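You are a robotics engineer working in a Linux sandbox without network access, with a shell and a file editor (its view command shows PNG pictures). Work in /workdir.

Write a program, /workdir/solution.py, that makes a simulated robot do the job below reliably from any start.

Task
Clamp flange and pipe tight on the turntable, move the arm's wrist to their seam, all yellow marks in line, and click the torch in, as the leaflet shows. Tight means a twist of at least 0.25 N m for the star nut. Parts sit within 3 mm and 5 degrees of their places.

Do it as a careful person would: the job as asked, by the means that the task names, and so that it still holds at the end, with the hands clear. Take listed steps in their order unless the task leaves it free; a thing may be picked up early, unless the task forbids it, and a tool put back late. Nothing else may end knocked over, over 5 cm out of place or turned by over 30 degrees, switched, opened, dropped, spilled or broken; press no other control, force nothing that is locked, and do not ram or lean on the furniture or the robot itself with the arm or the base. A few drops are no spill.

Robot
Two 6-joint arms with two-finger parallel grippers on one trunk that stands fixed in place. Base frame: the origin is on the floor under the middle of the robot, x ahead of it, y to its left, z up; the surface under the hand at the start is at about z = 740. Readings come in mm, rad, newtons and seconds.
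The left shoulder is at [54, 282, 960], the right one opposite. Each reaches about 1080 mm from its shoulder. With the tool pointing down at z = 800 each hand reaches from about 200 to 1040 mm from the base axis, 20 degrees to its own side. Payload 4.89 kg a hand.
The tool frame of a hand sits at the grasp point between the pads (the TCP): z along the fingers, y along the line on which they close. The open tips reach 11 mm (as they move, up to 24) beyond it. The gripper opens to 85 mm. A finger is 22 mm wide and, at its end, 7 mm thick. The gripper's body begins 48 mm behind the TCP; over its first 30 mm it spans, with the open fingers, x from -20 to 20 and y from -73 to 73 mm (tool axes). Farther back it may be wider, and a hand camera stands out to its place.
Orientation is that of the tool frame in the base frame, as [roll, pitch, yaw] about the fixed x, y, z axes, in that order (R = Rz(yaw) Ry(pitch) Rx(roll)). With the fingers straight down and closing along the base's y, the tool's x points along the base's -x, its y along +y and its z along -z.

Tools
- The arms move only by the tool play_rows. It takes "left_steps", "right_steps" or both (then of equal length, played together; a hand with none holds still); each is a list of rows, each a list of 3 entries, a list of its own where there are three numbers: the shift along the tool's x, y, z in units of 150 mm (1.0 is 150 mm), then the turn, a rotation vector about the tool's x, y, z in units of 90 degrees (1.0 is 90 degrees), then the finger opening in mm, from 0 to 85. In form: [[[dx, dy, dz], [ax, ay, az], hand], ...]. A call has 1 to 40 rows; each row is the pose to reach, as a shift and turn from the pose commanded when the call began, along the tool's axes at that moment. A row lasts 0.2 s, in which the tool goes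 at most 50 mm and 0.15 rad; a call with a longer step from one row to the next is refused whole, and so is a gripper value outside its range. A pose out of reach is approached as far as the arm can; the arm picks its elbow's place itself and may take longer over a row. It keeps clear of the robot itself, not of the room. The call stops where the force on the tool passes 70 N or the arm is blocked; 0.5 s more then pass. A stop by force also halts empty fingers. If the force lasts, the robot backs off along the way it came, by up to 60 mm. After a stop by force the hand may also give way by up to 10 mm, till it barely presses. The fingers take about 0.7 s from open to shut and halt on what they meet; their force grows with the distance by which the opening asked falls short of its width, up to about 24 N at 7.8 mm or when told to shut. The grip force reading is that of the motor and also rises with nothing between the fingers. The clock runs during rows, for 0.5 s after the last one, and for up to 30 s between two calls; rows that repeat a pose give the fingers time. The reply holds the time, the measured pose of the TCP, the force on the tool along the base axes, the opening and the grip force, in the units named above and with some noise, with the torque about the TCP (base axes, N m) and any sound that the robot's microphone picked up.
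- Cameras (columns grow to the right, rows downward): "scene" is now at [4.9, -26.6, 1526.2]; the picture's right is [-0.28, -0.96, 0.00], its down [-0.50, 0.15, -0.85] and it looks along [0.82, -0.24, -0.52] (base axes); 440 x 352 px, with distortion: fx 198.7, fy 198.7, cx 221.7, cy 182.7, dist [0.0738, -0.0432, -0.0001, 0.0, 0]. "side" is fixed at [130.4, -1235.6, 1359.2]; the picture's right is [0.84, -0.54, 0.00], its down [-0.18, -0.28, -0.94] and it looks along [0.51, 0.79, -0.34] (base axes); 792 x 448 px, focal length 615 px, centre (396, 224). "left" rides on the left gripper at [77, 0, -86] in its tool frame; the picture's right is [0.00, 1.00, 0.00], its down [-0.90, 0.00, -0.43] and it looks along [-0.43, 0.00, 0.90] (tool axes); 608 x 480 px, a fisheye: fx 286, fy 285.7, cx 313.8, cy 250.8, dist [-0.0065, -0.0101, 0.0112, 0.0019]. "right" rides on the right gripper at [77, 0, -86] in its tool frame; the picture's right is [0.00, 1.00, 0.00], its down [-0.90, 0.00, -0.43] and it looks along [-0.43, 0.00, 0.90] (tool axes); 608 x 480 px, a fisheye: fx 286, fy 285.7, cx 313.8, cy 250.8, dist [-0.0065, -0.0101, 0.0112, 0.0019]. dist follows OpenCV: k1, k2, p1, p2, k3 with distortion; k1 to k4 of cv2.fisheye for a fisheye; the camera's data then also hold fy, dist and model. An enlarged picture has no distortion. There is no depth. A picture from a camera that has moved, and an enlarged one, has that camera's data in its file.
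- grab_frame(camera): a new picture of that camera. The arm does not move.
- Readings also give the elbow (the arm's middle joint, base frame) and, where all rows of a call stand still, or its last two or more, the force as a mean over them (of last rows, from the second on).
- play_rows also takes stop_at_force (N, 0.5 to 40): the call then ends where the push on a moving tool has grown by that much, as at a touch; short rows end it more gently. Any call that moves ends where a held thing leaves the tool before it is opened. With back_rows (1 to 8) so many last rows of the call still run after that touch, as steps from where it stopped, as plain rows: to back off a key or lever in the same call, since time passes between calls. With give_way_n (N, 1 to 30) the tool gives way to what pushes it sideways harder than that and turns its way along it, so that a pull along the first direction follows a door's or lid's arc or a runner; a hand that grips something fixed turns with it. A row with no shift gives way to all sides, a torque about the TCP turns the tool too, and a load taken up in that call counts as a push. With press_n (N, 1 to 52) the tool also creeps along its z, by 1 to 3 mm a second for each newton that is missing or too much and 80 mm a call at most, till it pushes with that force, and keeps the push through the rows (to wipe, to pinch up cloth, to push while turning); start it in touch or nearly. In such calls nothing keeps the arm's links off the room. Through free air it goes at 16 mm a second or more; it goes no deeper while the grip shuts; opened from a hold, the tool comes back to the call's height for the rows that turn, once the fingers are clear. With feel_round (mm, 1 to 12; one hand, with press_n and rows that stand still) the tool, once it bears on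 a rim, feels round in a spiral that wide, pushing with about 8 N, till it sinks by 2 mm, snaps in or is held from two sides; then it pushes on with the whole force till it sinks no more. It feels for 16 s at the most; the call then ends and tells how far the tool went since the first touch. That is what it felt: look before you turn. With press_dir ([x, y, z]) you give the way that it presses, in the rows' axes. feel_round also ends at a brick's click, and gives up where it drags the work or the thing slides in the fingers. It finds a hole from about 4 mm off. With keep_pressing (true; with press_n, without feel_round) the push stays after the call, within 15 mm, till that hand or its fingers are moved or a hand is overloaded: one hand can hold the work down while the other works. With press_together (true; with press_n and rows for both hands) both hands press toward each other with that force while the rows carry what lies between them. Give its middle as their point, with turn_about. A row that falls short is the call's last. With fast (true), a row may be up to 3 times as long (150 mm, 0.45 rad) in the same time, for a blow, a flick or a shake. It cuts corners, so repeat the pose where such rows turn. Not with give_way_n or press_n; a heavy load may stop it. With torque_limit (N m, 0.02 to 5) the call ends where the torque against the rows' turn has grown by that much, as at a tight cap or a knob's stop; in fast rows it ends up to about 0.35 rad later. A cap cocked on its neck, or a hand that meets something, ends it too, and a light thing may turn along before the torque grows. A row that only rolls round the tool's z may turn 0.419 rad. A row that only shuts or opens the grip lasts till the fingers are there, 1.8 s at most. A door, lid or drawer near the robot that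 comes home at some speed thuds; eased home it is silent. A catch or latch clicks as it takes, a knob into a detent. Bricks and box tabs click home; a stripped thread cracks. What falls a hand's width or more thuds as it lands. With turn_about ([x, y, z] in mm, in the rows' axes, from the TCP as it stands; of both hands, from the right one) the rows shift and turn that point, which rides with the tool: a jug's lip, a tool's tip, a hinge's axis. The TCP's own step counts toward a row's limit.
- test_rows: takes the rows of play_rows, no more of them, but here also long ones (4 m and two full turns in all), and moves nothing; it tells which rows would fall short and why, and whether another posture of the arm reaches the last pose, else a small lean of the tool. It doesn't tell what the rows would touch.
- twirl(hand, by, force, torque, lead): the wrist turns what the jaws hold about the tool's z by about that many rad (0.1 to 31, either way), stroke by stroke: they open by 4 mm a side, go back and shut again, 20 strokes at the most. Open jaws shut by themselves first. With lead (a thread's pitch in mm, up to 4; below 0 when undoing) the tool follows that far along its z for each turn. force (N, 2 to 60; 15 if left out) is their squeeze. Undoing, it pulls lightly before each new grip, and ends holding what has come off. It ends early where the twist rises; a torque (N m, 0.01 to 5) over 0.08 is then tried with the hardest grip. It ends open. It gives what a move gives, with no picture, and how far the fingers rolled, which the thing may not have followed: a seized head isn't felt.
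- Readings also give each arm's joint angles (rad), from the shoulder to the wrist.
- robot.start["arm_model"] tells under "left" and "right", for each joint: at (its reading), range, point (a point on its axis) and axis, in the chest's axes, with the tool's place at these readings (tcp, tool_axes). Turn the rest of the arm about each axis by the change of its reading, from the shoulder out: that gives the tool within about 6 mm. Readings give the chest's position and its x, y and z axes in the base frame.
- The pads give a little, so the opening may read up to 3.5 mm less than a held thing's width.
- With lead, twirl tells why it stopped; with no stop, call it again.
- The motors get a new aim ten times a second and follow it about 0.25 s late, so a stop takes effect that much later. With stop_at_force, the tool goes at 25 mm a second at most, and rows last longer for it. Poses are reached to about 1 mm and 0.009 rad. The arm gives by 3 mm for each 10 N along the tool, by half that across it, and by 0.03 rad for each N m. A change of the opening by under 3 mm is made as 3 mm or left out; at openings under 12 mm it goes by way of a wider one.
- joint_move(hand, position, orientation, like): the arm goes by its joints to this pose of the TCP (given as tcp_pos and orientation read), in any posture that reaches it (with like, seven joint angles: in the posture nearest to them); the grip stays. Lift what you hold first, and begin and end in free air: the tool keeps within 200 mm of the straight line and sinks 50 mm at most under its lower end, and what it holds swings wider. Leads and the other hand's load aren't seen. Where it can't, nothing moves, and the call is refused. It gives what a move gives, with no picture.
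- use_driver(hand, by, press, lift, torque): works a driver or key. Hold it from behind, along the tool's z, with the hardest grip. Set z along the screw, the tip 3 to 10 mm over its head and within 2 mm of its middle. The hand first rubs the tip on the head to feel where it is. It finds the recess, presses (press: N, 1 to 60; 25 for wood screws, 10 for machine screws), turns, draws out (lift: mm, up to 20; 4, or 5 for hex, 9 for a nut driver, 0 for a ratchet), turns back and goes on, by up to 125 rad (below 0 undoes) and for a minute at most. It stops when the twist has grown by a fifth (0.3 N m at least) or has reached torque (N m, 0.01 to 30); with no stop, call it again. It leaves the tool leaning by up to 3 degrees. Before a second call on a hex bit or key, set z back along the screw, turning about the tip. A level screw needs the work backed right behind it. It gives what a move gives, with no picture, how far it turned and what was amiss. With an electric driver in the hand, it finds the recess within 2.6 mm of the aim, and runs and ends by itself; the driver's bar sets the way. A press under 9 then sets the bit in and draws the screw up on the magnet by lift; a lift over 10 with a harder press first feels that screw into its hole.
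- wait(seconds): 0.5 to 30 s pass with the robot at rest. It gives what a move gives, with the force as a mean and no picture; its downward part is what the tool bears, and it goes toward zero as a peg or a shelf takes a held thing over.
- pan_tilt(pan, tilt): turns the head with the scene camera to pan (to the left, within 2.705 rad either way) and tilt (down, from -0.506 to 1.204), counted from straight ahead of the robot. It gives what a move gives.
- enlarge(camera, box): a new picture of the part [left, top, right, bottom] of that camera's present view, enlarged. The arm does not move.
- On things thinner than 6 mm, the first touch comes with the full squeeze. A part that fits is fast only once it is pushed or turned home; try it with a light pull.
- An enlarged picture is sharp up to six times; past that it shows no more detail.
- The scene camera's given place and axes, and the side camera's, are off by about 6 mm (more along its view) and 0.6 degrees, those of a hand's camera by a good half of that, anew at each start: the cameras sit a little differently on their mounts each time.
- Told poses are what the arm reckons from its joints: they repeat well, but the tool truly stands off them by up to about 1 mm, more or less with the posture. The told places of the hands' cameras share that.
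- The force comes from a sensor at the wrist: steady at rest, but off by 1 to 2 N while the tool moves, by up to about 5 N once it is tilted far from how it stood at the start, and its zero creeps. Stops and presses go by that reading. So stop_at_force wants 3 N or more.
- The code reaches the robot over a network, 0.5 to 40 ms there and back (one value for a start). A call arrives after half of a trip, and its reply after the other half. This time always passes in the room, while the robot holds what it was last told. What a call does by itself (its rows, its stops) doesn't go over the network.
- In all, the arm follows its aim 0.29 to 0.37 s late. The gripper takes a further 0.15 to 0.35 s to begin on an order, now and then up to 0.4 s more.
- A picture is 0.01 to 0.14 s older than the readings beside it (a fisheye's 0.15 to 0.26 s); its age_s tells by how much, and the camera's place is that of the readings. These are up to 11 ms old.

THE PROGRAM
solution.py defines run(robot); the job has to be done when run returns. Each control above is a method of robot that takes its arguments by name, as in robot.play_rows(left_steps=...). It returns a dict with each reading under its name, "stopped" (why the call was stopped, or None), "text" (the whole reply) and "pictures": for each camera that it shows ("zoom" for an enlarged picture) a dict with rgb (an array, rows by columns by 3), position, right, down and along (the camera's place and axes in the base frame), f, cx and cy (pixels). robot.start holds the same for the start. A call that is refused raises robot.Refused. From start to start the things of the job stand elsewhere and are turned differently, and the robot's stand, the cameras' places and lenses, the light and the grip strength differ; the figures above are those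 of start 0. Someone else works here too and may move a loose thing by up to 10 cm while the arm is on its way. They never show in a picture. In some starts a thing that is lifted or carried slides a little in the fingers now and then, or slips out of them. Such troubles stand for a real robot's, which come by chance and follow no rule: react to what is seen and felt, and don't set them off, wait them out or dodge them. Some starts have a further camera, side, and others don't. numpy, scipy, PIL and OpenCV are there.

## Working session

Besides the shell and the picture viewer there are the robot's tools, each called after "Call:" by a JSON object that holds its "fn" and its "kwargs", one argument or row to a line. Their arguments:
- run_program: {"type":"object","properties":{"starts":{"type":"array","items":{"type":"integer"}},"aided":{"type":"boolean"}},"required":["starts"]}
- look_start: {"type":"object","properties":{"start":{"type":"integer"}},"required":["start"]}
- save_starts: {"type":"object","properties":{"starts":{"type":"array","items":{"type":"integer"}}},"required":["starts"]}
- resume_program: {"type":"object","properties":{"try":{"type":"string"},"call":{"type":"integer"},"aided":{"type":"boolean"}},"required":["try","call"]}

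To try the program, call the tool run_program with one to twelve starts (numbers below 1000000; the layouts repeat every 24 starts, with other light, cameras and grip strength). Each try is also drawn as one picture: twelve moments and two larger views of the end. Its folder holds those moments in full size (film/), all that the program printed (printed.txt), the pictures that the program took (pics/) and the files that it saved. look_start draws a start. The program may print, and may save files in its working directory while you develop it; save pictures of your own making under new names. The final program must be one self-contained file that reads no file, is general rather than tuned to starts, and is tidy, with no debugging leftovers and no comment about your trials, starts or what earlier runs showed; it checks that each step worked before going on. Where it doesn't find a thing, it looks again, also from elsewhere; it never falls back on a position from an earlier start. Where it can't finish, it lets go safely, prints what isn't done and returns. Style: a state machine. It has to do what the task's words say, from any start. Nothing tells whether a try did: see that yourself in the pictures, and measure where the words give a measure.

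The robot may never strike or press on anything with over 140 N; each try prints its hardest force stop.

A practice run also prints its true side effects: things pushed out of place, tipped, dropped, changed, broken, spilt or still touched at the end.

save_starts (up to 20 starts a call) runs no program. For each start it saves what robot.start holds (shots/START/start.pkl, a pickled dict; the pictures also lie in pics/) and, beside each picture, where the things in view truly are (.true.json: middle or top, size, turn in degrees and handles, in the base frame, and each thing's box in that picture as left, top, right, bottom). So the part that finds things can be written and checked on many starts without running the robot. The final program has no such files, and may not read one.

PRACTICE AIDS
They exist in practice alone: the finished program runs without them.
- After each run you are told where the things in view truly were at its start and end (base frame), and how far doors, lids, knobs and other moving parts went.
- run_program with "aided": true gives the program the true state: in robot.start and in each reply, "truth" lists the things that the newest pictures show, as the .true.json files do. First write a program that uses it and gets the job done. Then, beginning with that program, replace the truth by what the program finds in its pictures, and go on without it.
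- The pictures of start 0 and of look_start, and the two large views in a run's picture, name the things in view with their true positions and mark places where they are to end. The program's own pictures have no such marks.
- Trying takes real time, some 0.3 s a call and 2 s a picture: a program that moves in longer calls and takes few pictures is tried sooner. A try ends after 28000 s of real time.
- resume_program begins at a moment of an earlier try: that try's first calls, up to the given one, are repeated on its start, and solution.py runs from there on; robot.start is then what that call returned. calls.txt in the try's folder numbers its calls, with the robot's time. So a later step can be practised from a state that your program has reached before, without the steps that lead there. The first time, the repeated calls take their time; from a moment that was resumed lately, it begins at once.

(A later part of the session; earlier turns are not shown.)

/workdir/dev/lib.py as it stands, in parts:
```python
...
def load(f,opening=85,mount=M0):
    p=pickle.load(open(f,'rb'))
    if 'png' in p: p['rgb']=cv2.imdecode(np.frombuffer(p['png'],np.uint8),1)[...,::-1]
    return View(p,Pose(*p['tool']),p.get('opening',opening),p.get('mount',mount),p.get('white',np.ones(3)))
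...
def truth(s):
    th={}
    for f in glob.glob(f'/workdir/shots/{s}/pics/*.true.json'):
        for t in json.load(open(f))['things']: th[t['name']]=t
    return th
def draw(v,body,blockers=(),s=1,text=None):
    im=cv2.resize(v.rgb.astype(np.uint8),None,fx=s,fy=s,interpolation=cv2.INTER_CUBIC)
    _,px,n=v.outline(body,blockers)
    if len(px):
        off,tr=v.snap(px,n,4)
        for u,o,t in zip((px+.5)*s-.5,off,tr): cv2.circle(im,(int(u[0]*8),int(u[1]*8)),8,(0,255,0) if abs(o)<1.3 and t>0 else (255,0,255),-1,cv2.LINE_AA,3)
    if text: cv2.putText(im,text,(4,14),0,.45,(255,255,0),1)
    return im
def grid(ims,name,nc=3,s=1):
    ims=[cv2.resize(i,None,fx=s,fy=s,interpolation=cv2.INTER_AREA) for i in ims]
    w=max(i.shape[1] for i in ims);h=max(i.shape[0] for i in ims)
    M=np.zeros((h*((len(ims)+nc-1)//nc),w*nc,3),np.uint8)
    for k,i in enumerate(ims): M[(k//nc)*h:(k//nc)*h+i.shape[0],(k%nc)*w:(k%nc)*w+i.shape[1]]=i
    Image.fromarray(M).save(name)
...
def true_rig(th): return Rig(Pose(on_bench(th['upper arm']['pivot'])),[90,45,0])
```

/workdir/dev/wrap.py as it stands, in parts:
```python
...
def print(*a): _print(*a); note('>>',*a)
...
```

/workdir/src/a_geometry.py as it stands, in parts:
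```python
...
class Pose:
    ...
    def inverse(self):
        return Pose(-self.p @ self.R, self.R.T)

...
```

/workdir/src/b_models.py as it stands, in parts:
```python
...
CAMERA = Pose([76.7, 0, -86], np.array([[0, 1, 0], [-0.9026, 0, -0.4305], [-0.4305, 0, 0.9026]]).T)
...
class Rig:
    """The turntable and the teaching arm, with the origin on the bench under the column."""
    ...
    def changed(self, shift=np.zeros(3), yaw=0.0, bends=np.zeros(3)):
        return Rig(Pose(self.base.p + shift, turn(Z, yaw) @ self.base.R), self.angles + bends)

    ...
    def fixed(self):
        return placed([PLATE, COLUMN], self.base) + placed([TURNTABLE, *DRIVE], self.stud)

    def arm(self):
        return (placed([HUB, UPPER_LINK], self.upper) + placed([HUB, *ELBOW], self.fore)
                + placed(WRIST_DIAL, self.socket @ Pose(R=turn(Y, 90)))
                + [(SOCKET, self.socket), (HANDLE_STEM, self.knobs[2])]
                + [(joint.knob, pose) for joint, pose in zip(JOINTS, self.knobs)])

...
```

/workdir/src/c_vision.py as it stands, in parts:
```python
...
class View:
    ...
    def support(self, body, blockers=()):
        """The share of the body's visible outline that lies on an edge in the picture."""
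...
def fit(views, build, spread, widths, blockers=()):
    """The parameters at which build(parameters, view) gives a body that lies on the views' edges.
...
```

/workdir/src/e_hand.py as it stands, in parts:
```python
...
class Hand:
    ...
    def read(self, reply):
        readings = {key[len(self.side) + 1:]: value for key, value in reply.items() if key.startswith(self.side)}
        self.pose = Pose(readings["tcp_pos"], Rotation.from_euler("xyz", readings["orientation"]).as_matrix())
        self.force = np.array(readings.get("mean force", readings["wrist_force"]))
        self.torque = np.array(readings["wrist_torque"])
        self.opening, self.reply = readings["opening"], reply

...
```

Call:
{"fn": "run_program", "kwargs": {
  "starts": [0,2,4,8]
}}

```text
start 0: the program ran to its end; ended at 739 s after 365 calls; force stops 0; side effects: none; picture: runs/014_start0/film.png
truly, at the start (base frame, mm): copper mandrel middle [706.0, -52.0, 758.0], turned -99.0 degrees; steel flange middle [851.0, 43.0, 746.0], turned 94.0 degrees; pipe stub middle [718.0, 58.0, 765.0], turned -52.0 degrees; brass clamp washer middle [983.0, 39.0, 745.0], turned -174.0 degrees; star nut middle [796.0, 250.0, 755.0], turned -110.0 degrees; teaching torch middle [893.0, -489.0, 756.0], turned -45.0 degrees; forearm middle [788.0, -352.0, 910.0], turned to 45.0 degrees (shut 15.0, open 120.0); wrist middle [743.0, -412.0, 901.0], turned to 0.0 degrees (shut 0.0, open 60.0); upper arm middle [856.0, -340.0, 945.0], turned to 90.0 degrees (shut -15.0, open 105.0)
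truly, at the end (base frame, mm): copper mandrel middle [820.0, -130.0, 825.0], turned -94.0 degrees; steel flange middle [820.0, -130.0, 821.0], turned 89.0 degrees; pipe stub middle [820.0, -130.0, 852.0], turned -70.0 degrees; brass clamp washer middle [820.0, -130.0, 882.0], turned 153.0 degrees; star nut middle [820.0, -130.0, 902.0], turned -158.0 degrees; teaching torch middle [820.0, -218.0, 897.0], turned -89.0 degrees
truly, parts that move: forearm turns from 15 (shut) to 120 (open) degrees: 45 at the start, 45 to 92.3 on the way, 90.3 at the end; wrist turns from 0 (shut) to 60 (open) degrees: 0 at the start, 0 to 45.7 on the way, 45.4 at the end; upper arm turns from -15 (shut) to 105 (open) degrees: 90 at the start, -0.5 to 90.4 on the way, -0.1 at the end
Not done: torch
end: attempts {'washer': 4, 'star nut': 2, 'wrist': 5, 'torch': 15}

start 2: the program ran to its end; ended at 798 s after 383 calls; force stops 0; side effects: none; picture: runs/014_start2/film.png
truly, at the start (base frame, mm): copper mandrel middle [736.0, 141.0, 758.0], turned 162.0 degrees; steel flange middle [679.0, -191.0, 746.0], turned 37.0 degrees; pipe stub middle [907.0, 12.0, 765.0], turned 82.0 degrees; brass clamp washer middle [696.0, -28.0, 745.0], turned -7.0 degrees; star nut middle [750.0, 52.0, 755.0], turned 103.0 degrees; teaching torch middle [822.0, -486.0, 756.0], turned -158.0 degrees; forearm middle [788.0, -352.0, 910.0], turned to 45.0 degrees (shut 15.0, open 120.0); wrist middle [743.0, -412.0, 901.0], turned to 0.0 degrees (shut 0.0, open 60.0); upper arm middle [856.0, -340.0, 945.0], turned to 90.0 degrees (shut -15.0, open 105.0)
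truly, at the end (base frame, mm): copper mandrel middle [820.0, -130.0, 825.0], turned 145.0 degrees; steel flange middle [820.0, -130.0, 821.0], turned 33.0 degrees; pipe stub middle [820.0, -130.0, 852.0], turned 78.0 degrees; brass clamp washer middle [820.0, -130.0, 882.0], turned -11.0 degrees; star nut middle [820.0, -130.0, 902.0], turned 52.0 degrees; teaching torch middle [820.0, -218.0, 897.0], turned 150.0 degrees
truly, parts that move: forearm turns from 15 (shut) to 120 (open) degrees: 45 at the start, 45 to 94.7 on the way, 90.3 at the end; wrist turns from 0 (shut) to 60 (open) degrees: 0 at the start, 0 to 46.1 on the way, 45.4 at the end; upper arm turns from -15 (shut) to 105 (open) degrees: 90 at the start, -5.9 to 90.8 on the way, -0.2 at the end
Not done: torch
end: attempts {'wrist': 12, 'forearm': 3, 'upper arm': 4, 'torch': 15}

start 4: the program ran to its end; ended at 672 s after 320 calls; force stops 0; side effects: none; picture: runs/014_start4/film.png
truly, at the start (base frame, mm): copper mandrel middle [753.0, 144.0, 758.0], turned 108.0 degrees; steel flange middle [715.0, -36.0, 746.0], turned -85.0 degrees; pipe stub middle [884.0, 116.0, 765.0], turned -170.0 degrees; brass clamp washer middle [786.0, 217.0, 745.0], turned 154.0 degrees; star nut middle [751.0, 35.0, 755.0], turned 14.0 degrees; teaching torch middle [777.0, -596.0, 756.0], turned -115.0 degrees; wrist middle [793.0, -362.0, 901.0], turned to 0.0 degrees (shut 0.0, open 60.0); forearm middle [838.0, -302.0, 910.0], turned to 45.0 degrees (shut 15.0, open 120.0); upper arm middle [906.0, -290.0, 945.0], turned to 90.0 degrees (shut -15.0, open 105.0)
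truly, at the end (base frame, mm): copper mandrel middle [870.0, -80.0, 825.0], turned 86.0 degrees; steel flange middle [870.0, -80.0, 821.0], turned -91.0 degrees; pipe stub middle [870.0, -80.0, 852.0], turned -172.0 degrees; brass clamp washer middle [870.0, -80.0, 882.0], turned 134.0 degrees; star nut middle [870.0, -80.0, 902.0], turned -39.0 degrees; teaching torch middle [870.0, -168.0, 897.0], turned 135.0 degrees
truly, parts that move: wrist turns from 0 (shut) to 60 (open) degrees: 0 at the start, 0 to 45.7 on the way, 45.4 at the end; forearm turns from 15 (shut) to 120 (open) degrees: 45 at the start, 44.5 to 90.6 on the way, 90.2 at the end; upper arm turns from -15 (shut) to 105 (open) degrees: 90 at the start, -0.5 to 90.5 on the way, 0.1 at the end
Not done: torch
end: attempts {'wrist': 5, 'torch': 15}

start 8: the program ran to its end; ended at 841 s after 397 calls; force stops 0; side effects: none; picture: runs/014_start8/film.png
truly, at the start (base frame, mm): copper mandrel middle [832.0, 105.0, 758.0], turned 34.0 degrees; steel flange middle [836.0, 190.0, 746.0], turned -86.0 degrees; pipe stub middle [925.0, 173.0, 765.0], turned 66.0 degrees; brass clamp washer middle [740.0, -22.0, 745.0], turned -12.0 degrees; star nut middle [965.0, 256.0, 755.0], turned -66.0 degrees; teaching torch middle [857.0, -449.0, 754.0], turned -154.0 degrees; wrist middle [793.0, -312.0, 901.0], turned to 0.0 degrees (shut 0.0, open 60.0); forearm middle [838.0, -252.0, 910.0], turned to 45.0 degrees (shut 15.0, open 120.0); upper arm middle [906.0, -240.0, 945.0], turned to 90.0 degrees (shut -15.0, open 105.0)
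truly, at the end (base frame, mm): copper mandrel middle [870.0, -30.0, 825.0], turned 26.0 degrees; steel flange middle [870.0, -30.0, 821.0], turned -96.0 degrees; pipe stub middle [869.0, -30.0, 852.0], turned 56.0 degrees; brass clamp washer middle [870.0, -30.0, 882.0], turned -11.0 degrees; star nut middle [870.0, -30.0, 902.0], turned -100.0 degrees; teaching torch middle [870.0, -118.0, 898.0], turned 159.0 degrees
truly, parts that move: wrist turns from 0 (shut) to 60 (open) degrees: 0 at the start, 0 to 47.7 on the way, 47.7 at the end; forearm turns from 15 (shut) to 120 (open) degrees: 45 at the start, 44.7 to 91.2 on the way, 90.3 at the end; upper arm turns from -15 (shut) to 105 (open) degrees: 90 at the start, -0.5 to 90 on the way, -0.1 at the end
Not done: wrist, torch
end: attempts {'pipe': 2, 'star nut': 2, 'wrist': 15, 'torch': 8}
```

```bash
cd /workdir; grep -v "^ *[0-9]* *[0-9.]* [rl] \[" runs/014_start0/log.txt | grep -v "view " | grep -v "^left\|^right\|^chest\|^head" | cut -c1-170 | head -190
```

```text
== survey None call 0
identify torch stand [np.float32(1.32)] [ 872.1 -559.8  740. ] [ 0. -0.  1.]
calibrated [-1.61, 0.32, -0.36, 0.38, 0.41, -0.32] [919.41, -337.76, 740.32] [1.0, 0.0051, 0.0]
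== take_stock None call 13
identify mandrel [np.float32(1.32), np.float32(0.73), np.float32(0.95)] [703.6 -50.  740. ] [ 0. -0.  1.]
identify flange [np.float32(1.17), np.float32(0.61)] [847.6  46.2 740. ] [0. 0. 1.]
identify pipe [np.float32(1.25), np.float32(0.64)] [714.7  60.9 740. ] [ 0. -0.  1.]
identify washer [np.float32(1.28), np.float32(0.88)] [978.6  43.  740. ] [0. 0. 1.]
identify star nut [np.float32(1.29), np.float32(0.77), np.float32(0.84), np.float32(0.84)] [792.2 253.3 740. ] [0. 0. 1.]
== next_step None call 20
== approach mandrel call 20
identify mandrel [np.float32(1.26), np.float32(0.7), np.float32(0.55)] [706.6 -50.3 740. ] [-0. -0.  1.]
== pick mandrel call 23
== thread mandrel call 26
load mandrel 1.36 moved [-0.3  1.3 -0.1] [-0.3  0.   0.1] mate [ 0.8 -1.4  0.2]
thread: above seat 77.2 short 7.5 side [1.3 0.7]
load mandrel 1.29 moved [-1.1  0.4  0.5] [-0.4 -4.4  0.2] mate [ 0.3 -0.4  0.1]
thread: above seat 7.8 short 7.5 side [0.8 0.2]
== check_seat mandrel call 37
at seat mandrel 1.27 [ 0.8 -0.3  1.2] [0.012, -0.0, 1.0]
== next_step mandrel call 38
== approach flange call 38
identify flange [np.float32(1.3), np.float32(0.45)] [851.8  45.2 740.1] [-0. -0.  1.]
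== pick flange call 41
== thread flange call 44
load flange 1.37 moved [-0.4  1.7 -0.6] [-0.   0.3 -0. ] mate [ 0.4 -0.9  0.1]
thread: above seat 14.6 short 13.5 side [1.3 0.4]
== check_seat flange call 50
at seat flange 1.29 [1.  0.1 0.2] [0.01, 0.001, 1.0]
== next_step flange call 51
== approach pipe call 51
identify pipe [np.float32(1.41), np.float32(0.78)] [716.6  61.7 740. ] [ 0. -0.  1.]
== pick pipe call 54
== thread pipe call 57
load pipe 1.01 moved [-0.3  1.2  3.1] [-0.8  5.8  0.2] mate [1.  0.6 0.2]
load pipe 1.46 moved [ 0.3  0.2 -3.1] [ 0.6 -4.9 -0.1] mate [ 0.8 -0.4  0.1]
thread: above seat -0.3 short 0 side [1.3 0.6]
== check_seat pipe call 65
at seat pipe 1.29 [ 0.3 -0.1 -0.6] [0.013, 0.0, 1.0]
== next_step pipe call 66
== approach washer call 66
calibrated left [0.62, 0.96, 1.22, 0.25, 0.32, -0.08]
identify washer [np.float32(1.3), np.float32(0.71)] [979.7  44.8 740. ] [-0.  0.  1.]
== pick washer call 72
== set_down washer call 75
== next_step washer call 80
== approach washer call 80
identify washer [np.float32(1.41), np.float32(0.77)] [819.5  32.1 740. ] [0. 0. 1.]
== pick washer call 84
!! mishap the fingers didn't close on the washer
== recover washer call 86
== check_seat washer call 88
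at seat washer 0.3 [ 0.  -0.   6.4] [0.001, -0.0, 1.0]
== next_step washer call 90
== find washer call 90
identify washer [np.float32(1.35), np.float32(0.8)] [767.9  72.7 740. ] [0. 0. 1.]
== approach washer call 93
identify washer [np.float32(1.37), np.float32(0.82)] [772.6  73.9 740. ] [0. 0. 1.]
== pick washer call 96
== thread washer call 99
load washer 1.26 moved [ 1.1  1.6 -0.3] [-0.   1.5  0. ] mate [1.1 0.1 0.2]
thread: above seat -0.2 short 0 side [ 1.4 -0.3]
== check_seat washer call 105
at seat washer 1.24 [ 1.4 -0.1  0.2] [0.039, 0.003, 0.999]
== next_step washer call 106
== approach star nut call 106
identify star nut [np.float32(1.11), np.float32(0.76), np.float32(0.84), np.float32(0.67)] [797.2 252.4 740. ] [-0.  0.  1.]
== pick star nut call 109
== set_down star nut call 112
== next_step star nut call 117
== approach star nut call 117
identify star nut [np.float32(1.21), np.float32(0.79), np.float32(0.72), np.float32(0.78)] [704.9 172.5 740. ] [0. 0. 1.]
== pick star nut call 120
== thread star nut call 123
load star nut 0.86 moved [ 0.5  0.5 -2.3] [0.8 0.5 0. ] mate [ 1.  -0.9  0.1]
thread: above seat 10.5 short 0 side [-0.1  0. ]
== tighten star nut call 127
time_s: 268.0
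fingers rolled: 18.326
strokes: 7
time_s: 332.8
fingers rolled: 15.708
strokes: 6
time_s: 369.7
fingers rolled: 3.997
strokes: 4
stopped: the twist at the wrist rose to the torque asked for
== check_seat star nut call 131
at seat star nut 1.16 [ 0.3 -0.3  0.3] [0.01, 0.001, 1.0]
== next_step star nut call 132
== turn_joint wrist call 132
joints [90.  45.1 46.2] [ 0.3  0.  -0.2] 0.65
== next_step wrist call 141
== turn_joint forearm call 141
joints [90.8 88.9 45.8] [-0.3 -0.1 -0.1] 0.57
== next_step forearm call 150
== turn_joint upper arm call 150
joints [-0.1 90.6 46.1] [-0.  -0.7  0.2] 0.55
== next_step upper arm call 159
== find torch call 159
identify torch stand [np.float32(1.31)] [ 864.1 -557.8  740. ] [ 0. -0.  1.]
identify torch [np.float32(1.29)] [ 904.  -472.5  754.8] [ 0.7  0.7 -0. ]
== approach torch call 163
identify torch [np.float32(1.35)] [ 907.3 -473.8  756.7] [ 0.7  0.7 -0. ]
== pick torch call 166
== insert torch call 169
load torch 0.98 moved [1.7 1.3 8.1] [-0.   5.  -0.2] mate [0. 0. 0.]
load torch 0.93 moved [ 0.2  0.2 -0.4] [-0.  -0.3 -0.1] mate [0. 0. 0.]
insert: gap 39.04693446226322
load torch 1.04 moved [-0.8  0.8 -5.5] [-0.  -3.4 -0.4] mate [0. 0. 0.]
load torch 1.14 moved [-0.1 -0.1 -2.1] [-0.  -1.2 -0. ] mate [0. 0. 0.]
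insert: gap 2.3919397972184555
== check_seat torch call 184
at seat torch 1.3 [-0.8 -0.3  1.5] [0.007, -0.709, 0.705]
joints [-0.7 91.1 44.8] [ 0.  -0.3  0.2] 0.6
== next_step torch call 186
== click_in torch call 186
<<run_path>.View object at 0x7f83471c1450>
<<run_path>.View object at 0x7f83471c1450>
<<run_path>.View object at 0x7f83471c1450>
<<run_path>.View object at 0x7f83471c1450>
<<run_path>.View object at 0x7f83471c1450>
!! mishap the right hand didn't get through: None
== recover torch call 200
joints [ 0.4 91.3 48.3] [ 0.2 -0.6 -0.2] 0.48
joints [ 0.5 91.4 54.8] [ 0.1 -0.6 -0.2] 0.48
joints [ 0.  91.1 46.7] [-0.  -0.2 -0.3] 0.59
== next_step torch call 205
== turn_joint wrist call 205
joints [ 0.  90.8 45.8] [ 0.  -0.2 -0.4] 0.54
== next_step wrist call 216
== click_in torch call 216
<<run_path>.View object at 0x7f83471c14f0>
<<run_path>.View object at 0x7f83471c14f0>
<<run_path>.View object at 0x7f83471c14f0>
<<run_path>.View object at 0x7f83471c14f0>
<<run_path>.View object at 0x7f83471c14f0>
<<run_path>.View object at 0x7f83471c14f0>
!! mishap the right hand didn't get through: None
== recover torch call 231
joints [ 0.3 90.8 44.8] [-0.1 -0.8 -0.5] 0.52
== next_step torch call 234
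== click_in torch call 234
<<run_path>.View object at 0x7f83471c0f50>
<<run_path>.View object at 0x7f83471c0f50>
<<run_path>.View object at 0x7f83471c0f50>
<<run_path>.View object at 0x7f83471c0f50>
<<run_path>.View object at 0x7f83471c0f50>
<<run_path>.View object at 0x7f83471c0f50>
!! mishap the right hand didn't get through: None
== recover torch call 249
joints [ 0.2 91.  48.7] [-0.1 -0.9 -0.4] 0.49
joints [ 0.3 91.  49.8] [-0.1 -0.9 -0.4] 0.49
joints [ 0.7 90.9 47.4] [-0.  -0.2 -0.2] 0.55
== next_step torch call 254
== turn_joint wrist call 254
joints [ 0.3 90.7 46.5] [ 0.  -0.1 -0.5] 0.45
joints [ 0.3 90.8 46.6] [ 0.  -0.1 -0.4] 0.45
joints [ 1.1 90.6 47.5] [-0.  -0.2 -0.2] 0.51
== next_step wrist call 267
== turn_joint wrist call 267
joints [ 0.2 90.7 46.6] [ 0.  -0.  -0.4] 0.48
joints [ 0.2 90.7 46.4] [-0.  -0.  -0.4] 0.47
joints [ 0.8 90.7 47.8] [-0.  -0.2 -0.2] 0.46
joints [ 0.8 90.6 47.7] [-0.  -0.2 -0.2] 0.47
joints [ 0.4 89.7 45.2] [ 0.  -0.2 -0.1] 0.61
== next_step wrist call 282
== click_in torch call 282
<<run_path>.View object at 0x7f834714d9f0>
<<run_path>.View object at 0x7f834714d9f0>
<<run_path>.View object at 0x7f834714d9f0>
<<run_path>.View object at 0x7f834714d9f0>
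<<run_path>.View object at 0x7f834714d9f0>
<<run_path>.View object at 0x7f834714d9f0>
!! mishap the right hand didn't get through: None
== recover torch call 297
joints [ 0.1 90.6 47.2] [-0.1 -0.9 -0.4] 0.5
== next_step torch call 300
== turn_joint wrist call 300
joints [ 0.3 90.5 46. ] [ 0.  -0.1 -0.3] 0.52
== next_step wrist call 311
== click_in torch call 311
<<run_path>.View object at 0x7f83471b3f70>
<<run_path>.View object at 0x7f83471b3f70>
<<run_path>.View object at 0x7f83471c00f0>
<<run_path>.View object at 0x7f83471c00f0>
<<run_path>.View object at 0x7f83471c00f0>
<<run_path>.View object at 0x7f83471c00f0>
!! mishap the right hand didn't get through: None
== recover torch call 326
```

```bash
cd /workdir && awk '/== click_in torch call 186/,/== recover torch call 200/' runs/014_start0/log.txt | grep -v "View object\|view " | cut -c1-220; awk '/== tighten/,/== check_seat star/' runs/014_start0/log.txt | grep -v "^left\|^chest\|^head" | cut -c1-220 | grep -v "^right"; for s in 2 4 8; do echo S$s; grep -n "calibrated\|!!\|^load\|^thread\|^insert\|heard.*snap" runs/014_start$s/log.txt | cut -c1-200 | head -32; done
```

```text
== click_in torch call 186
187  479.0 r [ 814.4 -215.7  243.5] z [0.04, -0.02, -1.0] q6 -80 F [-0.1  1.5  0.1] T [-0.24, -0.03, -0.01] op 0.0 
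188  479.8 r [ 816.6 -215.5  243.9] z [0.0, -0.0, -1.0] q6 -85 F [-0.1  0.8 -0.2] T [-0.13, 0.0, -0.01] op 0.0 
189  482.9 r [ 817.1 -215.6  212.6] z [0.0, -0.0, -1.0] q6 -85 F [0.1 1.  1.5] T [-0.19, -0.02, 0.0] op 0.0 stopped in row 12 (right hand): the force on the tool changed by as much as was asked; the commanded pose now li
190  484.6 r [ 817.1 -215.5  212.2] z [0.01, -0.01, -1.0] q6 -85 F [-0.9  0.8 13. ] T [-0.34, -0.09, -0.03] op 0.0 
192  486.2 r [ 817.4 -215.4  212.1] z [0.01, -0.01, -1.0] q6 -85 F [-1.9  0.7 19.3] T [-0.37, -0.02, -0.07] op 0.0 
194  487.8 r [ 817.3 -215.4  212.1] z [0.01, -0.01, -1.0] q6 -85 F [-1.2  0.3 23.1] T [-0.45, -0.04, -0.06] op 0.0 
196  489.5 r [ 817.4 -215.3  212. ] z [0.02, -0.01, -1.0] q6 -85 F [-1.6  0.5 27.4] T [-0.47, -0.08, -0.08] op 0.0 
198  491.1 r [ 817.3 -215.1  211.6] z [0.02, -0.01, -1.0] q6 -85 F [-2.1  1.6 30.7] T [-0.45, -0.1, -0.05] op 0.0 heard: snap
200  492.6 r [ 816.8 -216.8  225.5] z [-0.02, 0.01, -1.0] q6 -86 F [ 0.3  1.2 -0.1] T [-0.19, 0.04, -0.02] op 0.0 
!! mishap the right hand didn't get through: None
== recover torch call 200
== tighten star nut call 127
128  268.0 r [ 819.6 -129.9  183.1] z [0.01, 0.0, -1.0] q6 151 F [-0.3  0.7 -0.6] T [-0.13, 0.02, -0.01] op 57.2 fingers rolled: 18.326 strokes: 7
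time_s: 268.0
fingers rolled: 18.326
strokes: 7
129  332.8 r [ 819.4 -130.2  180.7] z [0.01, 0.01, -1.0] q6 151 F [ 0.3  1.2 -0.1] T [-0.18, 0.04, 0.0] op 57.2 fingers rolled: 15.708 strokes: 6
time_s: 332.8
fingers rolled: 15.708
strokes: 6
130  369.7 r [ 819.9 -129.7  180.4] z [0.01, 0.0, -1.0] q6 -27 F [-0.4  0.8 -0.2] T [-0.14, -0.08, 0.0] op 57.2 fingers rolled: 3.997 strokes: 4 stopped: the twist at the wrist rose to the torque asked for
time_s: 369.7
fingers rolled: 3.997
strokes: 4
stopped: the twist at the wrist rose to the torque asked for
131  370.7 r [ 819.5 -129.6  225.3] z [0.01, 0.0, -1.0] q6 -27 F [ 0.2  0.7 -0.4] T [-0.11, 0.02, -0.02] op 57.2 
== check_seat star nut call 131
S2
18:calibrated [3.59, -1.8, -3.58, 0.25, 0.88, -0.35] [921.35, -337.65, 740.55] [0.9999, 0.0134, 0.0]
45:load mandrel 1.29 moved [ 0.8 -1.4 -2. ] [-0. -0.  0.] mate [ 0.1 -1.1 -0. ]
48:thread: above seat 93.2 short 7.5 side [-0.9 -0.9]
52:load mandrel 1.29 moved [0.1 0.  0.1] [ 0.1 -0.  -0. ] mate [ 0.5 -1.1  0.1]
57:thread: above seat 10.9 short 10.5 side [ 2.4 -0.4]
76:load flange 1.33 moved [-2.7 -0.4  0.1] [-0.  -0.1  0. ] mate [0.4 0.  0.2]
79:thread: above seat 19.2 short 12.5 side [ 0.8 -0.8]
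83:load flange 1.31 moved [-0.8 -0.   0.3] [-0. -6.  0.] mate [ 0.  -1.3 -0.1]
86:load flange 1.37 moved [ 0.  -0.1 -0. ] [-0. -0.  0.] mate [ 0.1 -0.6 -0. ]
91:thread: above seat 14.2 short 14.5 side [ 2.2 -0.4]
110:load pipe 1.36 moved [-1.4  0.1 -1.2] [-0.4  0.5  0.1] mate [ 0.9 -0.8  0.1]
113:thread: above seat 0.5 short 0 side [ 0.9 -0.4]
132:load washer 1.12 moved [-0.9  0.4 -0.2] [-0.4  1.2  0.1] mate [ 2.2 -1.4  0.5]
135:thread: above seat -0.4 short 0 side [0.1 0.2]
154:load star nut 1.04 moved [1.4 0.4 1.3] [-0.9  0.3 -0. ] mate [ 1.3 -0.2  0.2]
157:thread: above seat 10.6 short 0 side [ 0.5 -1.1]
273:!! mishap the right hand didn't get through: None
311:!! mishap the right hand didn't get through: None
353:load torch 1.27 moved [ 0.6 -0.2 -0.9] [ 0.2 -0.9 -0.9] mate [-1.  -0.2 -0.2]
356:insert: gap 1.4677702841591842
377:196  520.9 r [ 816.5 -214.5  211.1] z [0.01, -0.01, -1.0] q6 -85 F [-1.9  0.4 27.2] T [-0.23, 0.09, -0.02] op 0.0 heard: snap
381:!! mishap the right hand didn't get through: None
399:!! mishap the right hand didn't get through: None
428:!! mishap the right hand didn't get through: None
446:!! mishap the right hand didn't get through: None
475:!! mishap the right hand didn't get through: None
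518:!! mishap the right hand didn't get through: None
536:!! mishap the right hand didn't get through: None
565:!! mishap the right hand didn't get through: None
583:!! mishap the right hand didn't get through: None
612:!! mishap the right hand didn't get through: None
630:!! mishap the right hand didn't get through: None
S4
18:calibrated [0.88, -3.1, 1.5, 0.4, 0.19, -0.26] [969.42, -290.04, 739.8] [1.0, 0.0031, 0.0]
45:load mandrel 1.36 moved [ 0.7 -0.1 -0.6] [-0.4  0.1  0.2] mate [0.3 0.1 0.1]
48:thread: above seat 7.3 short 6.5 side [1.7 0.4]
67:load flange 1.38 moved [-1.5 -0.9  0. ] [ 0. -0. -0.] mate [ 0.7 -0.4  0.2]
70:thread: above seat 13.2 short 13.5 side [0.4 0.8]
89:load pipe 0.87 moved [-0.4  0.6  6.6] [-0.2 13.1  0.1] mate [0.8 0.6 0.3]
92:load pipe 1.43 moved [-0.4 -0.4 -6.7] [ -0.1 -12.9   0.1] mate [ 0.3 -0.1  0.1]
95:load pipe 0.91 moved [-0.7  0.7  9.2] [-0.4 12.2  0.2] mate [0.8 0.  0.2]
98:load pipe 1.12 moved [-0.1  0.  -1.7] [ 0.1 -2.6 -0. ] mate [ 0.3 -0.1  0. ]
101:thread: above seat 36.5 short 0 side [1.2 0.1]
105:load pipe 1.26 moved [ 1.2 -0.8 -5.9] [-0.1 -5.6  0.1] mate [0.6 0.5 0.2]
108:load pipe 1.02 moved [ 1.4 -0.7  5.2] [ 0.4 14.4 -0.4] mate [0.3 1.  0.1]
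111:load pipe 1.07 moved [11.2  0.5 -5.2] [ 0.7 23.8 -0.7] mate [-0.3 -0.3 -0.3]
114:load pipe 1.0 moved [-8.7  0.3 -0.1] [ -0.3 -22.6  -0.1] mate [ 0.1 -0.1  0.2]
119:thread: above seat 5.2 short 0 side [2.6 1.1]
123:load pipe 1.12 moved [ 7.1 -0.3 -3. ] [-0.6 20.4  1. ] mate [-0.2 -0.2 -0.2]
126:load pipe 1.2 moved [3.4 0.1 0.8] [ 0.2  2.3 -0.4] mate [-0.1 -0.4 -0.4]
131:thread: above seat 12.8 short 0 side [8.6 2.4]
135:load pipe 0.92 moved [-3.7 -0.1 -3.3] [-0.1 -2.   0.3] mate [ 0.1 -0.4 -0. ]
138:load pipe 1.48 moved [-5.4  0.1 -0.8] [  0.3 -18.5  -0.4] mate [-0.1 -0.2 -0.3]
141:load pipe 1.08 moved [ 8.4 -1.2 -7.6] [ 0.9 17.8 -0.9] mate [-0.1 -0.2 -0.1]
144:load pipe 1.5 moved [-8.5  1.   7.5] [ -0.8 -18.6   0.6] mate [ 0.2 -0.2  0.2]
147:thread: above seat 1.3 short 0 side [0.3 0.3]
166:load washer 1.25 moved [-0.7  0.7  0.6] [ 0.1  1.  -0. ] mate [0.8 0.6 0.1]
169:thread: above seat -0.1 short 0 side [ 1.1 -0.5]
188:load star nut 0.93 moved [ 1.8  0.  -0.3] [-0.8  1.2 -0. ] mate [ 1.5 -1.   0.1]
191:thread: above seat 11.4 short 0 side [-1.   0.5]
326:!! mishap the torch slipped out
356:load torch 1.28 moved [-0.5 -0.  -0.9] [ 0.  -0.7  0.3] mate [0. 0. 0.]
359:insert: gap 32.886978208658554
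363:load torch 1.25 moved [-0.  -0.   0.1] [ 0.   0.  -0.1] mate [0. 0. 0.]
366:insert: gap 1.4369793140317497
S8
18:calibrated [1.13, 4.29, 0.66, 0.02, 0.67, -0.22] [969.68, -238.16, 739.99] [1.0, 0.0037, 0.0]
45:load mandrel 1.36 moved [0.4 0.7 0.3] [-0.1  0.1  0.1] mate [ 0.1 -0.3  0. ]
48:thread: above seat 7.0 short 6.5 side [ 0.5 -0.6]
67:load flange 1.31 moved [-0.1  0.9  0.6] [-0.2 -0.   0.1] mate [ 0.1 -0.8 -0.1]
70:thread: above seat 13.7 short 12.5 side [-0.3 -0. ]
105:load pipe 1.48 moved [-1.1  1.2  0.5] [-0.2  0.7  0. ] mate [-0.4 -0.9 -0.2]
108:thread: above seat -0.0 short 0 side [0.7 0.1]
127:load washer 1.46 moved [-2.7  0.5  1.4] [-0.5  1.1  0.1] mate [-0.6 -0.6 -0.3]
130:thread: above seat -0.4 short 0 side [ 1.5 -0.4]
141:calibrated left [1.81, 0.82, 0.79, 0.2, 0.64, -0.26]
179:load star nut 1.07 moved [ 0.9  0.4 -0.3] [-0.2  0.3  0. ] mate [ 0.  -0.5  0.1]
182:thread: above seat 9.6 short 0 side [ 0.3 -1.1]
336:load torch 1.23 moved [ 0.3  0.4 -0.8] [ 0.  -0.3 -0.7] mate [0. 0. 0.]
339:insert: gap 32.38034389885668
343:load torch 1.23 moved [-0.  -0.1 -0.3] [-0.  -0.4  0. ] mate [0. 0. 0.]
346:insert: gap 1.068974502602726
378:!! mishap the right hand didn't get through: None
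415:221  544.8 r [ 864.4 -117.1  210.4] z [0.02, -0.01, -1.0] q6 -80 F [-0.7 -0.8 26.9] T [-0.18, 0.02, 0.07] op 0.0 heard: snap
419:!! mishap the right hand didn't get through: None
652:!! mishap the right hand didn't get through: None
```

```bash
cd /workdir && sed -n 1,22p runs/014_start2/log.txt | cut -c1-200; awk '/== insert torch/,/== check_seat torch/' runs/014_start8/log.txt | cut -c1-250; grep -n -B8 -A22 "slipped out" runs/014_start4/log.txt | cut -c1-260
```

```text
  0    0.0 r [ 524.5 -197.4  416.4] z [-0.0, 0.0, -1.0] q6 11 F [0. 0. 0.] T [0.0, 0.0, 0.0] op 85.2 
  0    0.0 l [505.8 241.4 426.4] z [0.0, 0.0, -1.0] q6 -6 F [0. 0. 0.] T [0.0, 0.0, 0.0] op 85.2 
== survey None call 0
  1    1.9 l [499.5 450.3 380.4] z [0.01, -0.0, -1.0] q6 0 F [ 0.1 -0.1 -0.4] T [0.02, 0.01, 0.0] op 85.2 
  2    4.0 r [ 649.9 -420.1  400.4] z [0.34, -0.0, -0.94] q6 -0 F [ 0.  -0.4 -0.1] T [0.03, 0.03, 0.03] op 85.2 
       view 3 look right
       view 4 look_at right
identify torch stand [np.float32(1.36)] [ 873.3 -567.7  740. ] [0. 0. 1.]
  5   11.9 r [ 768.2 -161.9  269.8] z [0.32, 0.12, -0.94] q6 -60 F [ 0.  -0.8  0.2] T [0.1, 0.06, 0.05] op 85.2 
       view 6 look right
       view 7 look_at right
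  8   14.4 r [ 768.3 -162.3  269.5] z [0.32, 0.12, -0.94] q6 -0 F [-0.1  0.1  0.6] T [0.0, 0.06, 0.02] op 85.2 
       view 9 look right
       view 10 look_at right
 11   17.0 r [ 768.3 -162.3  269.8] z [0.32, 0.11, -0.94] q6 60 F [ 0.1 -0.5  0.1] T [0.07, 0.07, 0.02] op 85.2 
       view 12 look right
       view 13 look_at right
calibrated [3.59, -1.8, -3.58, 0.25, 0.88, -0.35] [921.35, -337.65, 740.55] [0.9999, 0.0134, 0.0]
== take_stock None call 13
 14   20.3 r [ 638.  -101.   389.6] z [0.34, 0.0, -0.94] q6 19 F [ 0.2 -0.7 -0.1] T [0.07, 0.08, 0.04] op 85.2 
       view 15 look right
       view 16 look_at right
== insert torch call 167
168  456.4 r [ 859.9 -238.6  287.7] z [0.77, -0.44, -0.47] q6 62 F [ 1.5 -1.9 -2.4] T [0.1, 0.14, 0.11] op 26.4 
       view 169 look_at right
load torch 1.23 moved [ 0.3  0.4 -0.8] [ 0.  -0.3 -0.7] mate [0. 0. 0.]
170  458.4 r [ 860.  -235.1  283.1] z [0.77, -0.43, -0.46] q6 62 F [ 2.1 -2.2 -1.7] T [0.19, 0.27, 0.13] op 26.4 
171  463.1 r [ 860.3 -169.4  218.3] z [0.77, -0.43, -0.46] q6 66 F [ 4.2 -1.4 -3. ] T [0.03, 0.21, -0.1] op 26.4 stopped in row 21 (right hand): the force on the tool changed by as much as was asked; the commanded pose now lies on the row's line, as 
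insert: gap 32.38034389885668
172  467.7 r [ 860.4 -239.4  286.9] z [0.77, -0.43, -0.46] q6 62 F [ 2.3 -1.2 -2.1] T [0.07, 0.24, -0.03] op 26.4 
173  468.6 r [ 861.6 -239.5  286.3] z [0.77, -0.44, -0.46] q6 62 F [ 2.  -0.7 -2. ] T [0.05, 0.23, -0.06] op 26.4 
       view 174 look_at right
load torch 1.23 moved [-0.  -0.1 -0.3] [-0.  -0.4  0. ] mate [0. 0. 0.]
175  470.6 r [ 862.4 -235.5  282.9] z [0.77, -0.43, -0.48] q6 63 F [ 2.3 -2.2 -1.3] T [0.19, 0.33, 0.1] op 26.4 
176  476.2 r [ 861.1 -146.9  196.5] z [0.76, -0.44, -0.47] q6 69 F [ 2.6 -4.5 -1.5] T [0.06, 0.23, 0.03] op 26.4 
insert: gap 1.068974502602726
177  477.5 r [ 861.1 -145.8  196.4] z [0.76, -0.44, -0.47] q6 69 F [ 2.5 -2.8 -0.3] T [0.16, 0.22, 0.05] op 42.9 
178  478.8 r [ 815.  -121.   224.7] z [0.77, -0.44, -0.47] q6 72 F [ 2.9 -1.9  0.3] T [0.14, 0.28, 0.04] op 42.9 
== check_seat torch call 178
318-158  436.4 r [ 798.1 -551.7   83.7] z [0.01, 0.01, -1.0] q6 -86 F [-0.2 -1.1  0.1] T [0.18, -0.03, 0.0] op 49.1 
319-       view 159 look_at right
320-identify torch [np.float32(1.37)] [ 785.  -578.1  755.7] [ 0.4  0.9 -0. ]
321-160  438.4 r [ 797.2 -552.2   86.2] z [-0.01, -0.01, -1.0] q6 -86 F [ 0.5 -0.6  0.2] T [0.09, 0.05, -0.01] op 49.1 
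322-== pick torch call 160
323-161  441.5 r [ 796.6 -551.8   26.1] z [-0.01, -0.01, -1.0] q6 -86 F [-0.3 -1.3  0.4] T [0.21, -0.05, 0.01] op 49.1 
324-162  443.6 r [ 796.5 -551.8   26. ] z [-0.01, -0.01, -1.0] q6 -86 F [-0.3 -1.2  0.3] T [0.19, -0.05, 0.01] op 26.7 
325-163  444.9 r [ 796.9 -552.1   85.9] z [-0.0, -0.01, -1.0] q6 -86 F [ 0.1 -0.6  0. ] T [0.11, 0.01, 0.0] op 0.0 stopped in row 4 (right hand): the held thing left the tool; the commanded pose is now the measured one
326:!! mishap the torch slipped out
327-== recover torch call 163
328-164  446.2 r [ 796.9 -552.2   85.8] z [-0.01, -0.01, -1.0] q6 -86 F [ 0.1 -0.9 -0.1] T [0.16, 0.0, 0.01] op 20.0 
329-165  448.5 r [ 797.  -551.1  126.1] z [-0.01, -0.01, -1.0] q6 -86 F [ 0.  -0.8  0. ] T [0.13, 0.0, -0.01] op 20.0 
330-       view 166 look_at right
331-joints [-12.2  78.3  33.2] [0. 0. 0.] 0.0
332-joints [-96.2  -5.7 -50.8] [0. 0. 0.] 0.0
333-167  451.7 r [ 709.7 -291.6  339.2] z [0.42, -0.0, -0.91] q6 -0 F [ 0.4 -0.4  0.7] T [0.01, 0.09, 0.03] op 85.3 
334-       view 168 look right
335-joints [ 0.1 89.6 45.1] [-0.   0.1 -0.1] 0.65
336-== next_step torch call 168
337-== find torch call 168
338-169  453.7 r [ 689.4 -411.2  389.6] z [0.35, 0.0, -0.94] q6 -13 F [ 0.4 -0.3 -0.3] T [0.0, 0.08, 0.02] op 85.3 
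339-       view 170 look right
340-       view 171 look_at right
341-identify torch stand [np.float32(1.35)] [ 917.1 -510.8  740. ] [0. 0. 1.]
342-       view 172 look_at right
343-identify torch [np.float32(1.29)] [ 785.3 -576.9  755.9] [0.4 0.9 0. ]
344-== approach torch call 172
345-173  459.4 r [ 797.6 -552.1   86.2] z [0.0, 0.0, -1.0] q6 -85 F [ 0.1 -0.8  0.2] T [0.13, 0.01, 0.01] op 49.1 
346-       view 174 look_at right
347-identify torch [np.float32(1.35)] [ 786.5 -578.   755.7] [ 0.4  0.9 -0. ]
348-175  461.4 r [ 798.1 -553.5   85.8] z [0.0, -0.01, -1.0] q6 -85 F [-0.3 -0.9  0.5] T [0.15, -0.04, 0.0] op 49.1 
```

```bash
cd /workdir && ls runs/014_start2/pics | head -20; cat runs/014_start2/pics/$(ls runs/014_start2/pics | grep json | sed -n 3p); python - <<'EOF'
exec(open('/workdir/dev/lib.py').read())
for s in (0,2):
  for f in sorted(glob.glob(f'runs/014_start{s}/v*.pkl'))[:10]:
    p=pickle.load(open(f,'rb')); T=Pose(*p['tool']); C=Pose(p['position'],np.array([p[k] for k in ('right','down','along')]).T); d=(T@CAMERA).inverse()@C
    print(f[-8:],p.get('age_s'),p.get('model'),d.p,Rotation.from_matrix(d.R).as_rotvec(degrees=True))
EOF
```

```text
000_left.json
000_left.png
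000_right.json
000_right.png
000_scene.json
000_scene.png
000_side.json
000_side.png
003_right.json
003_right.png
004_zoom.json
004_zoom.png
007_right.json
007_right.png
008_zoom.json
008_zoom.png
011_right.json
011_right.png
012_zoom.json
012_zoom.png
{"position": [0.5, -17.5, 1510.0], "right": [-0.199, -0.98, 0.0], "down": [-0.6513, 0.1322, -0.7472], "along": [0.7322, -0.1487, -0.6646], "f": 214.9, "cx": 221.7, "cy": 182.7, "fy": 214.9, "dist": [0.0738, -0.0432, -0.0001, 0.0, 0], "model": "radial", "age_s": 0.037}v003.pkl 0.167 fisheye [0.94 0.54 0.87] [-0.02 -0.01  0.03]
v004.pkl 0.194 None [1.25 0.47 0.98] [-0.02 -0.09 -0.07]
v006.pkl 0.191 fisheye [-0.77  0.52  1.15] [-0.06  0.01  0.06]
v007.pkl 0.177 None [-0.84  0.47  1.27] [-0.08  0.02  0.06]
v009.pkl 0.196 fisheye [0.45 0.72 1.18] [ 0.03 -0.05  0.06]
v010.pkl 0.169 None [0.58 0.8  0.99] [ 0.02 -0.06  0.09]
v012.pkl 0.188 fisheye [ 1.68 -0.32  0.8 ] [ 0.1  -0.11  0.03]
v013.pkl 0.185 None [ 1.72 -0.27  0.72] [ 0.1  -0.11  0.03]
v015.pkl 0.191 fisheye [0.71 0.77 1.05] [ 0.   -0.1   0.02]
v016.pkl 0.182 None [0.71 1.05 1.19] [ 0.08 -0.14  0.13]
v003.pkl 0.232 fisheye [0.36 0.73 0.88] [ 0.04 -0.03 -0.04]
v004.pkl 0.231 None [0.51 0.48 0.93] [-0.07 -0.1  -0.09]
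v006.pkl 0.224 fisheye [-1.35 -0.2   0.46] [ 0.02  0.03 -0.05]
v007.pkl 0.244 None [-1.35 -0.2   0.46] [ 0.01  0.03 -0.05]
v009.pkl 0.238 fisheye [-0.4   0.38  0.78] [-0.04 -0.03 -0.01]
v010.pkl 0.245 None [-0.6   0.29  0.82] [-0.09 -0.01  0.06]
v012.pkl 0.239 fisheye [0.72 0.59 0.64] [-0.02 -0.03 -0.03]
v013.pkl 0.245 None [0.72 0.59 0.64] [-0.02 -0.03 -0.03]
v015.pkl 0.225 fisheye [-0.12  0.7   0.55] [-0.07  0.01 -0.02]
v016.pkl 0.228 None [-0.02  0.7   0.83] [-0.08 -0.06  0.04]
```

```bash
cd /workdir && grep -B1 "^joints" runs/014_start2/log.txt | grep -v "^--" | head -40 | cut -c1-100 | paste - - | head -20; cat > dev/t23.py <<'EOF'
exec(open('/workdir/dev/lib.py').read())
run=sys.argv[1]; n=int(run.split('start')[1])%24; th=truth(n); base=true_rig(th).base
ims=[]
for a in sys.argv[2:]:
    k,*ang=a.split(','); v=load(f'runs/{run}/v{int(k):03d}.pkl'); rig=Rig(base,list(map(float,ang)))
    x=fit([v],lambda x,_:rig.changed(x[:3],bends=x[3:]).arm(),[2,2,2,3,3,3],(10,6,4,3),rig.fixed()); r=rig.changed(x[:3],bends=x[3:])
    print(k,x,v.support(r.arm(),r.fixed()))
    ims.append(draw(v,r.arm(),r.fixed(),s=1,text=str(k)))
grid(ims,'my/arm.png',2)
EOF
grep -B1 "^joints" runs/014_start0/log.txt | grep -v "^--" | head -10 | paste - -; python dev/t23.py 014_start0 141,90,45,45.4 150,90,90.3,45.4 159,0,90.3,45.4 202,0,90.3,45.4
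```

```text
       view 112 look_at right	joints [90.9 43.4 45.6] [-0.9 -0.  -0. ] 0.52
       view 121 look_at right	joints [90.6 88.6 45.5] [-1.2 -0.1 -0.1] 0.51
       view 130 look_at right	joints [ 0.3 90.5 46. ] [-0.  -0.8  0.1] 0.46
joints [ 0.3 90.5 45.8] [-0.  -0.9  0.1] 0.47	       view 132 look right
joints [ 3.3 87.4 45.9] [-0.1  0.  -0.2] 0.61	       view 143 look_at right
joints [-0.  90.4 46.3] [-0.1 -0.7 -0. ] 0.48	joints [-0.  90.4 46.1] [-0.1 -0.7 -0. ] 0.5
       view 145 look right	joints [ 2.2 88.7 45.9] [-0.  -0.3 -0.3] 0.59
       view 156 look_at right	joints [ 0.6 90.8 45.8] [-0.1 -1.1  0. ] 0.45
joints [ 0.6 90.8 45.7] [-0.  -1.1  0. ] 0.44	       view 158 look right
joints [ 1.6 88.3 44.7] [-0.   0.3 -0. ] 0.6	       view 169 look_at right
joints [-0.  90.7 46. ] [ 0.  -0.7  0. ] 0.51	       view 187 look_at right
joints [ 0.2 89.6 44.6] [-0.  -0.5  0.1] 0.65	       view 201 look_at right
joints [ 0.1 90.6 49.2] [ 0.1 -0.6 -0.1] 0.54	       view 214 look_at right
joints [ 1.  90.2 45.3] [ 0.  -0.1 -0.5] 0.56	       view 232 look_at right
joints [ 0.3 90.6 50. ] [ 0.  -0.6 -0.2] 0.57	       view 245 look_at right
joints [ 0.8 90.  45.3] [-0.  -0.1 -0.5] 0.57	       view 263 look_at right
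joints [ 0.4 90.6 48.6] [-0.  -0.5 -0.1] 0.55	       view 274 look_at right
joints [ 1.1 90.  45. ] [-0.   0.   0.5] 0.6	       view 292 look_at right
joints [ 0.4 90.9 48.4] [ 0.1 -0.7 -0.2] 0.55	       view 305 look_at right
joints [ 1.1 90.2 45.5] [-0.  -0.1 -0.4] 0.58	       view 323 look_at right
       view 141 look_at right	joints [90.  45.1 46.2] [ 0.3  0.  -0.2] 0.65
       view 150 look_at right	joints [90.8 88.9 45.8] [-0.3 -0.1 -0.1] 0.57
       view 159 look_at right	joints [-0.1 90.6 46.1] [-0.  -0.7  0.2] 0.55
       view 186 look_at right	joints [-0.7 91.1 44.8] [ 0.  -0.3  0.2] 0.6
       view 203 look_at right	joints [ 0.4 91.3 48.3] [ 0.2 -0.6 -0.2] 0.48
141 [-0.18  0.32 -1.08 -0.77  0.75  0.53] 0.6778992414474487
150 [-0.94  0.05 -0.24  0.09 -0.24  0.39] 0.5783189535140991
159 [-0.37  0.95  0.05  0.21 -0.05  0.64] 0.5564686059951782Traceback (most recent call last):
  File "/workdir/dev/t23.py", line 5, in <module>
    k,*ang=a.split(','); v=load(f'runs/{run}/v{int(k):03d}.pkl'); rig=Rig(base,list(map(float,ang)))
                           ~~~~^^^^^^^^^^^^^^^^^^^^^^^^^^^^^^^^^
  File "<string>", line 8, in load
FileNotFoundError: [Errno 2] No such file or directory: 'runs/014_start0/v202.pkl'
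```

View /workdir/my/arm.png

```text
The path /workdir/my/arm.png does not exist. Please provide a valid path.
```

```bash
cd /workdir && python dev/t23.py 014_start0 141,90,45,45.4 150,90,90.3,45.4 159,0,90.3,45.4 203,0,90.3,45.4
```

```text
141 [-0.18  0.32 -1.08 -0.77  0.75  0.53] 0.6778992414474487
150 [-0.94  0.05 -0.24  0.09 -0.24  0.39] 0.5783189535140991
159 [-0.37  0.95  0.05  0.21 -0.05  0.64] 0.5564686059951782
203 [ 0.26 -0.14  1.54  1.23 -0.52  4.05] 0.5216056108474731
```

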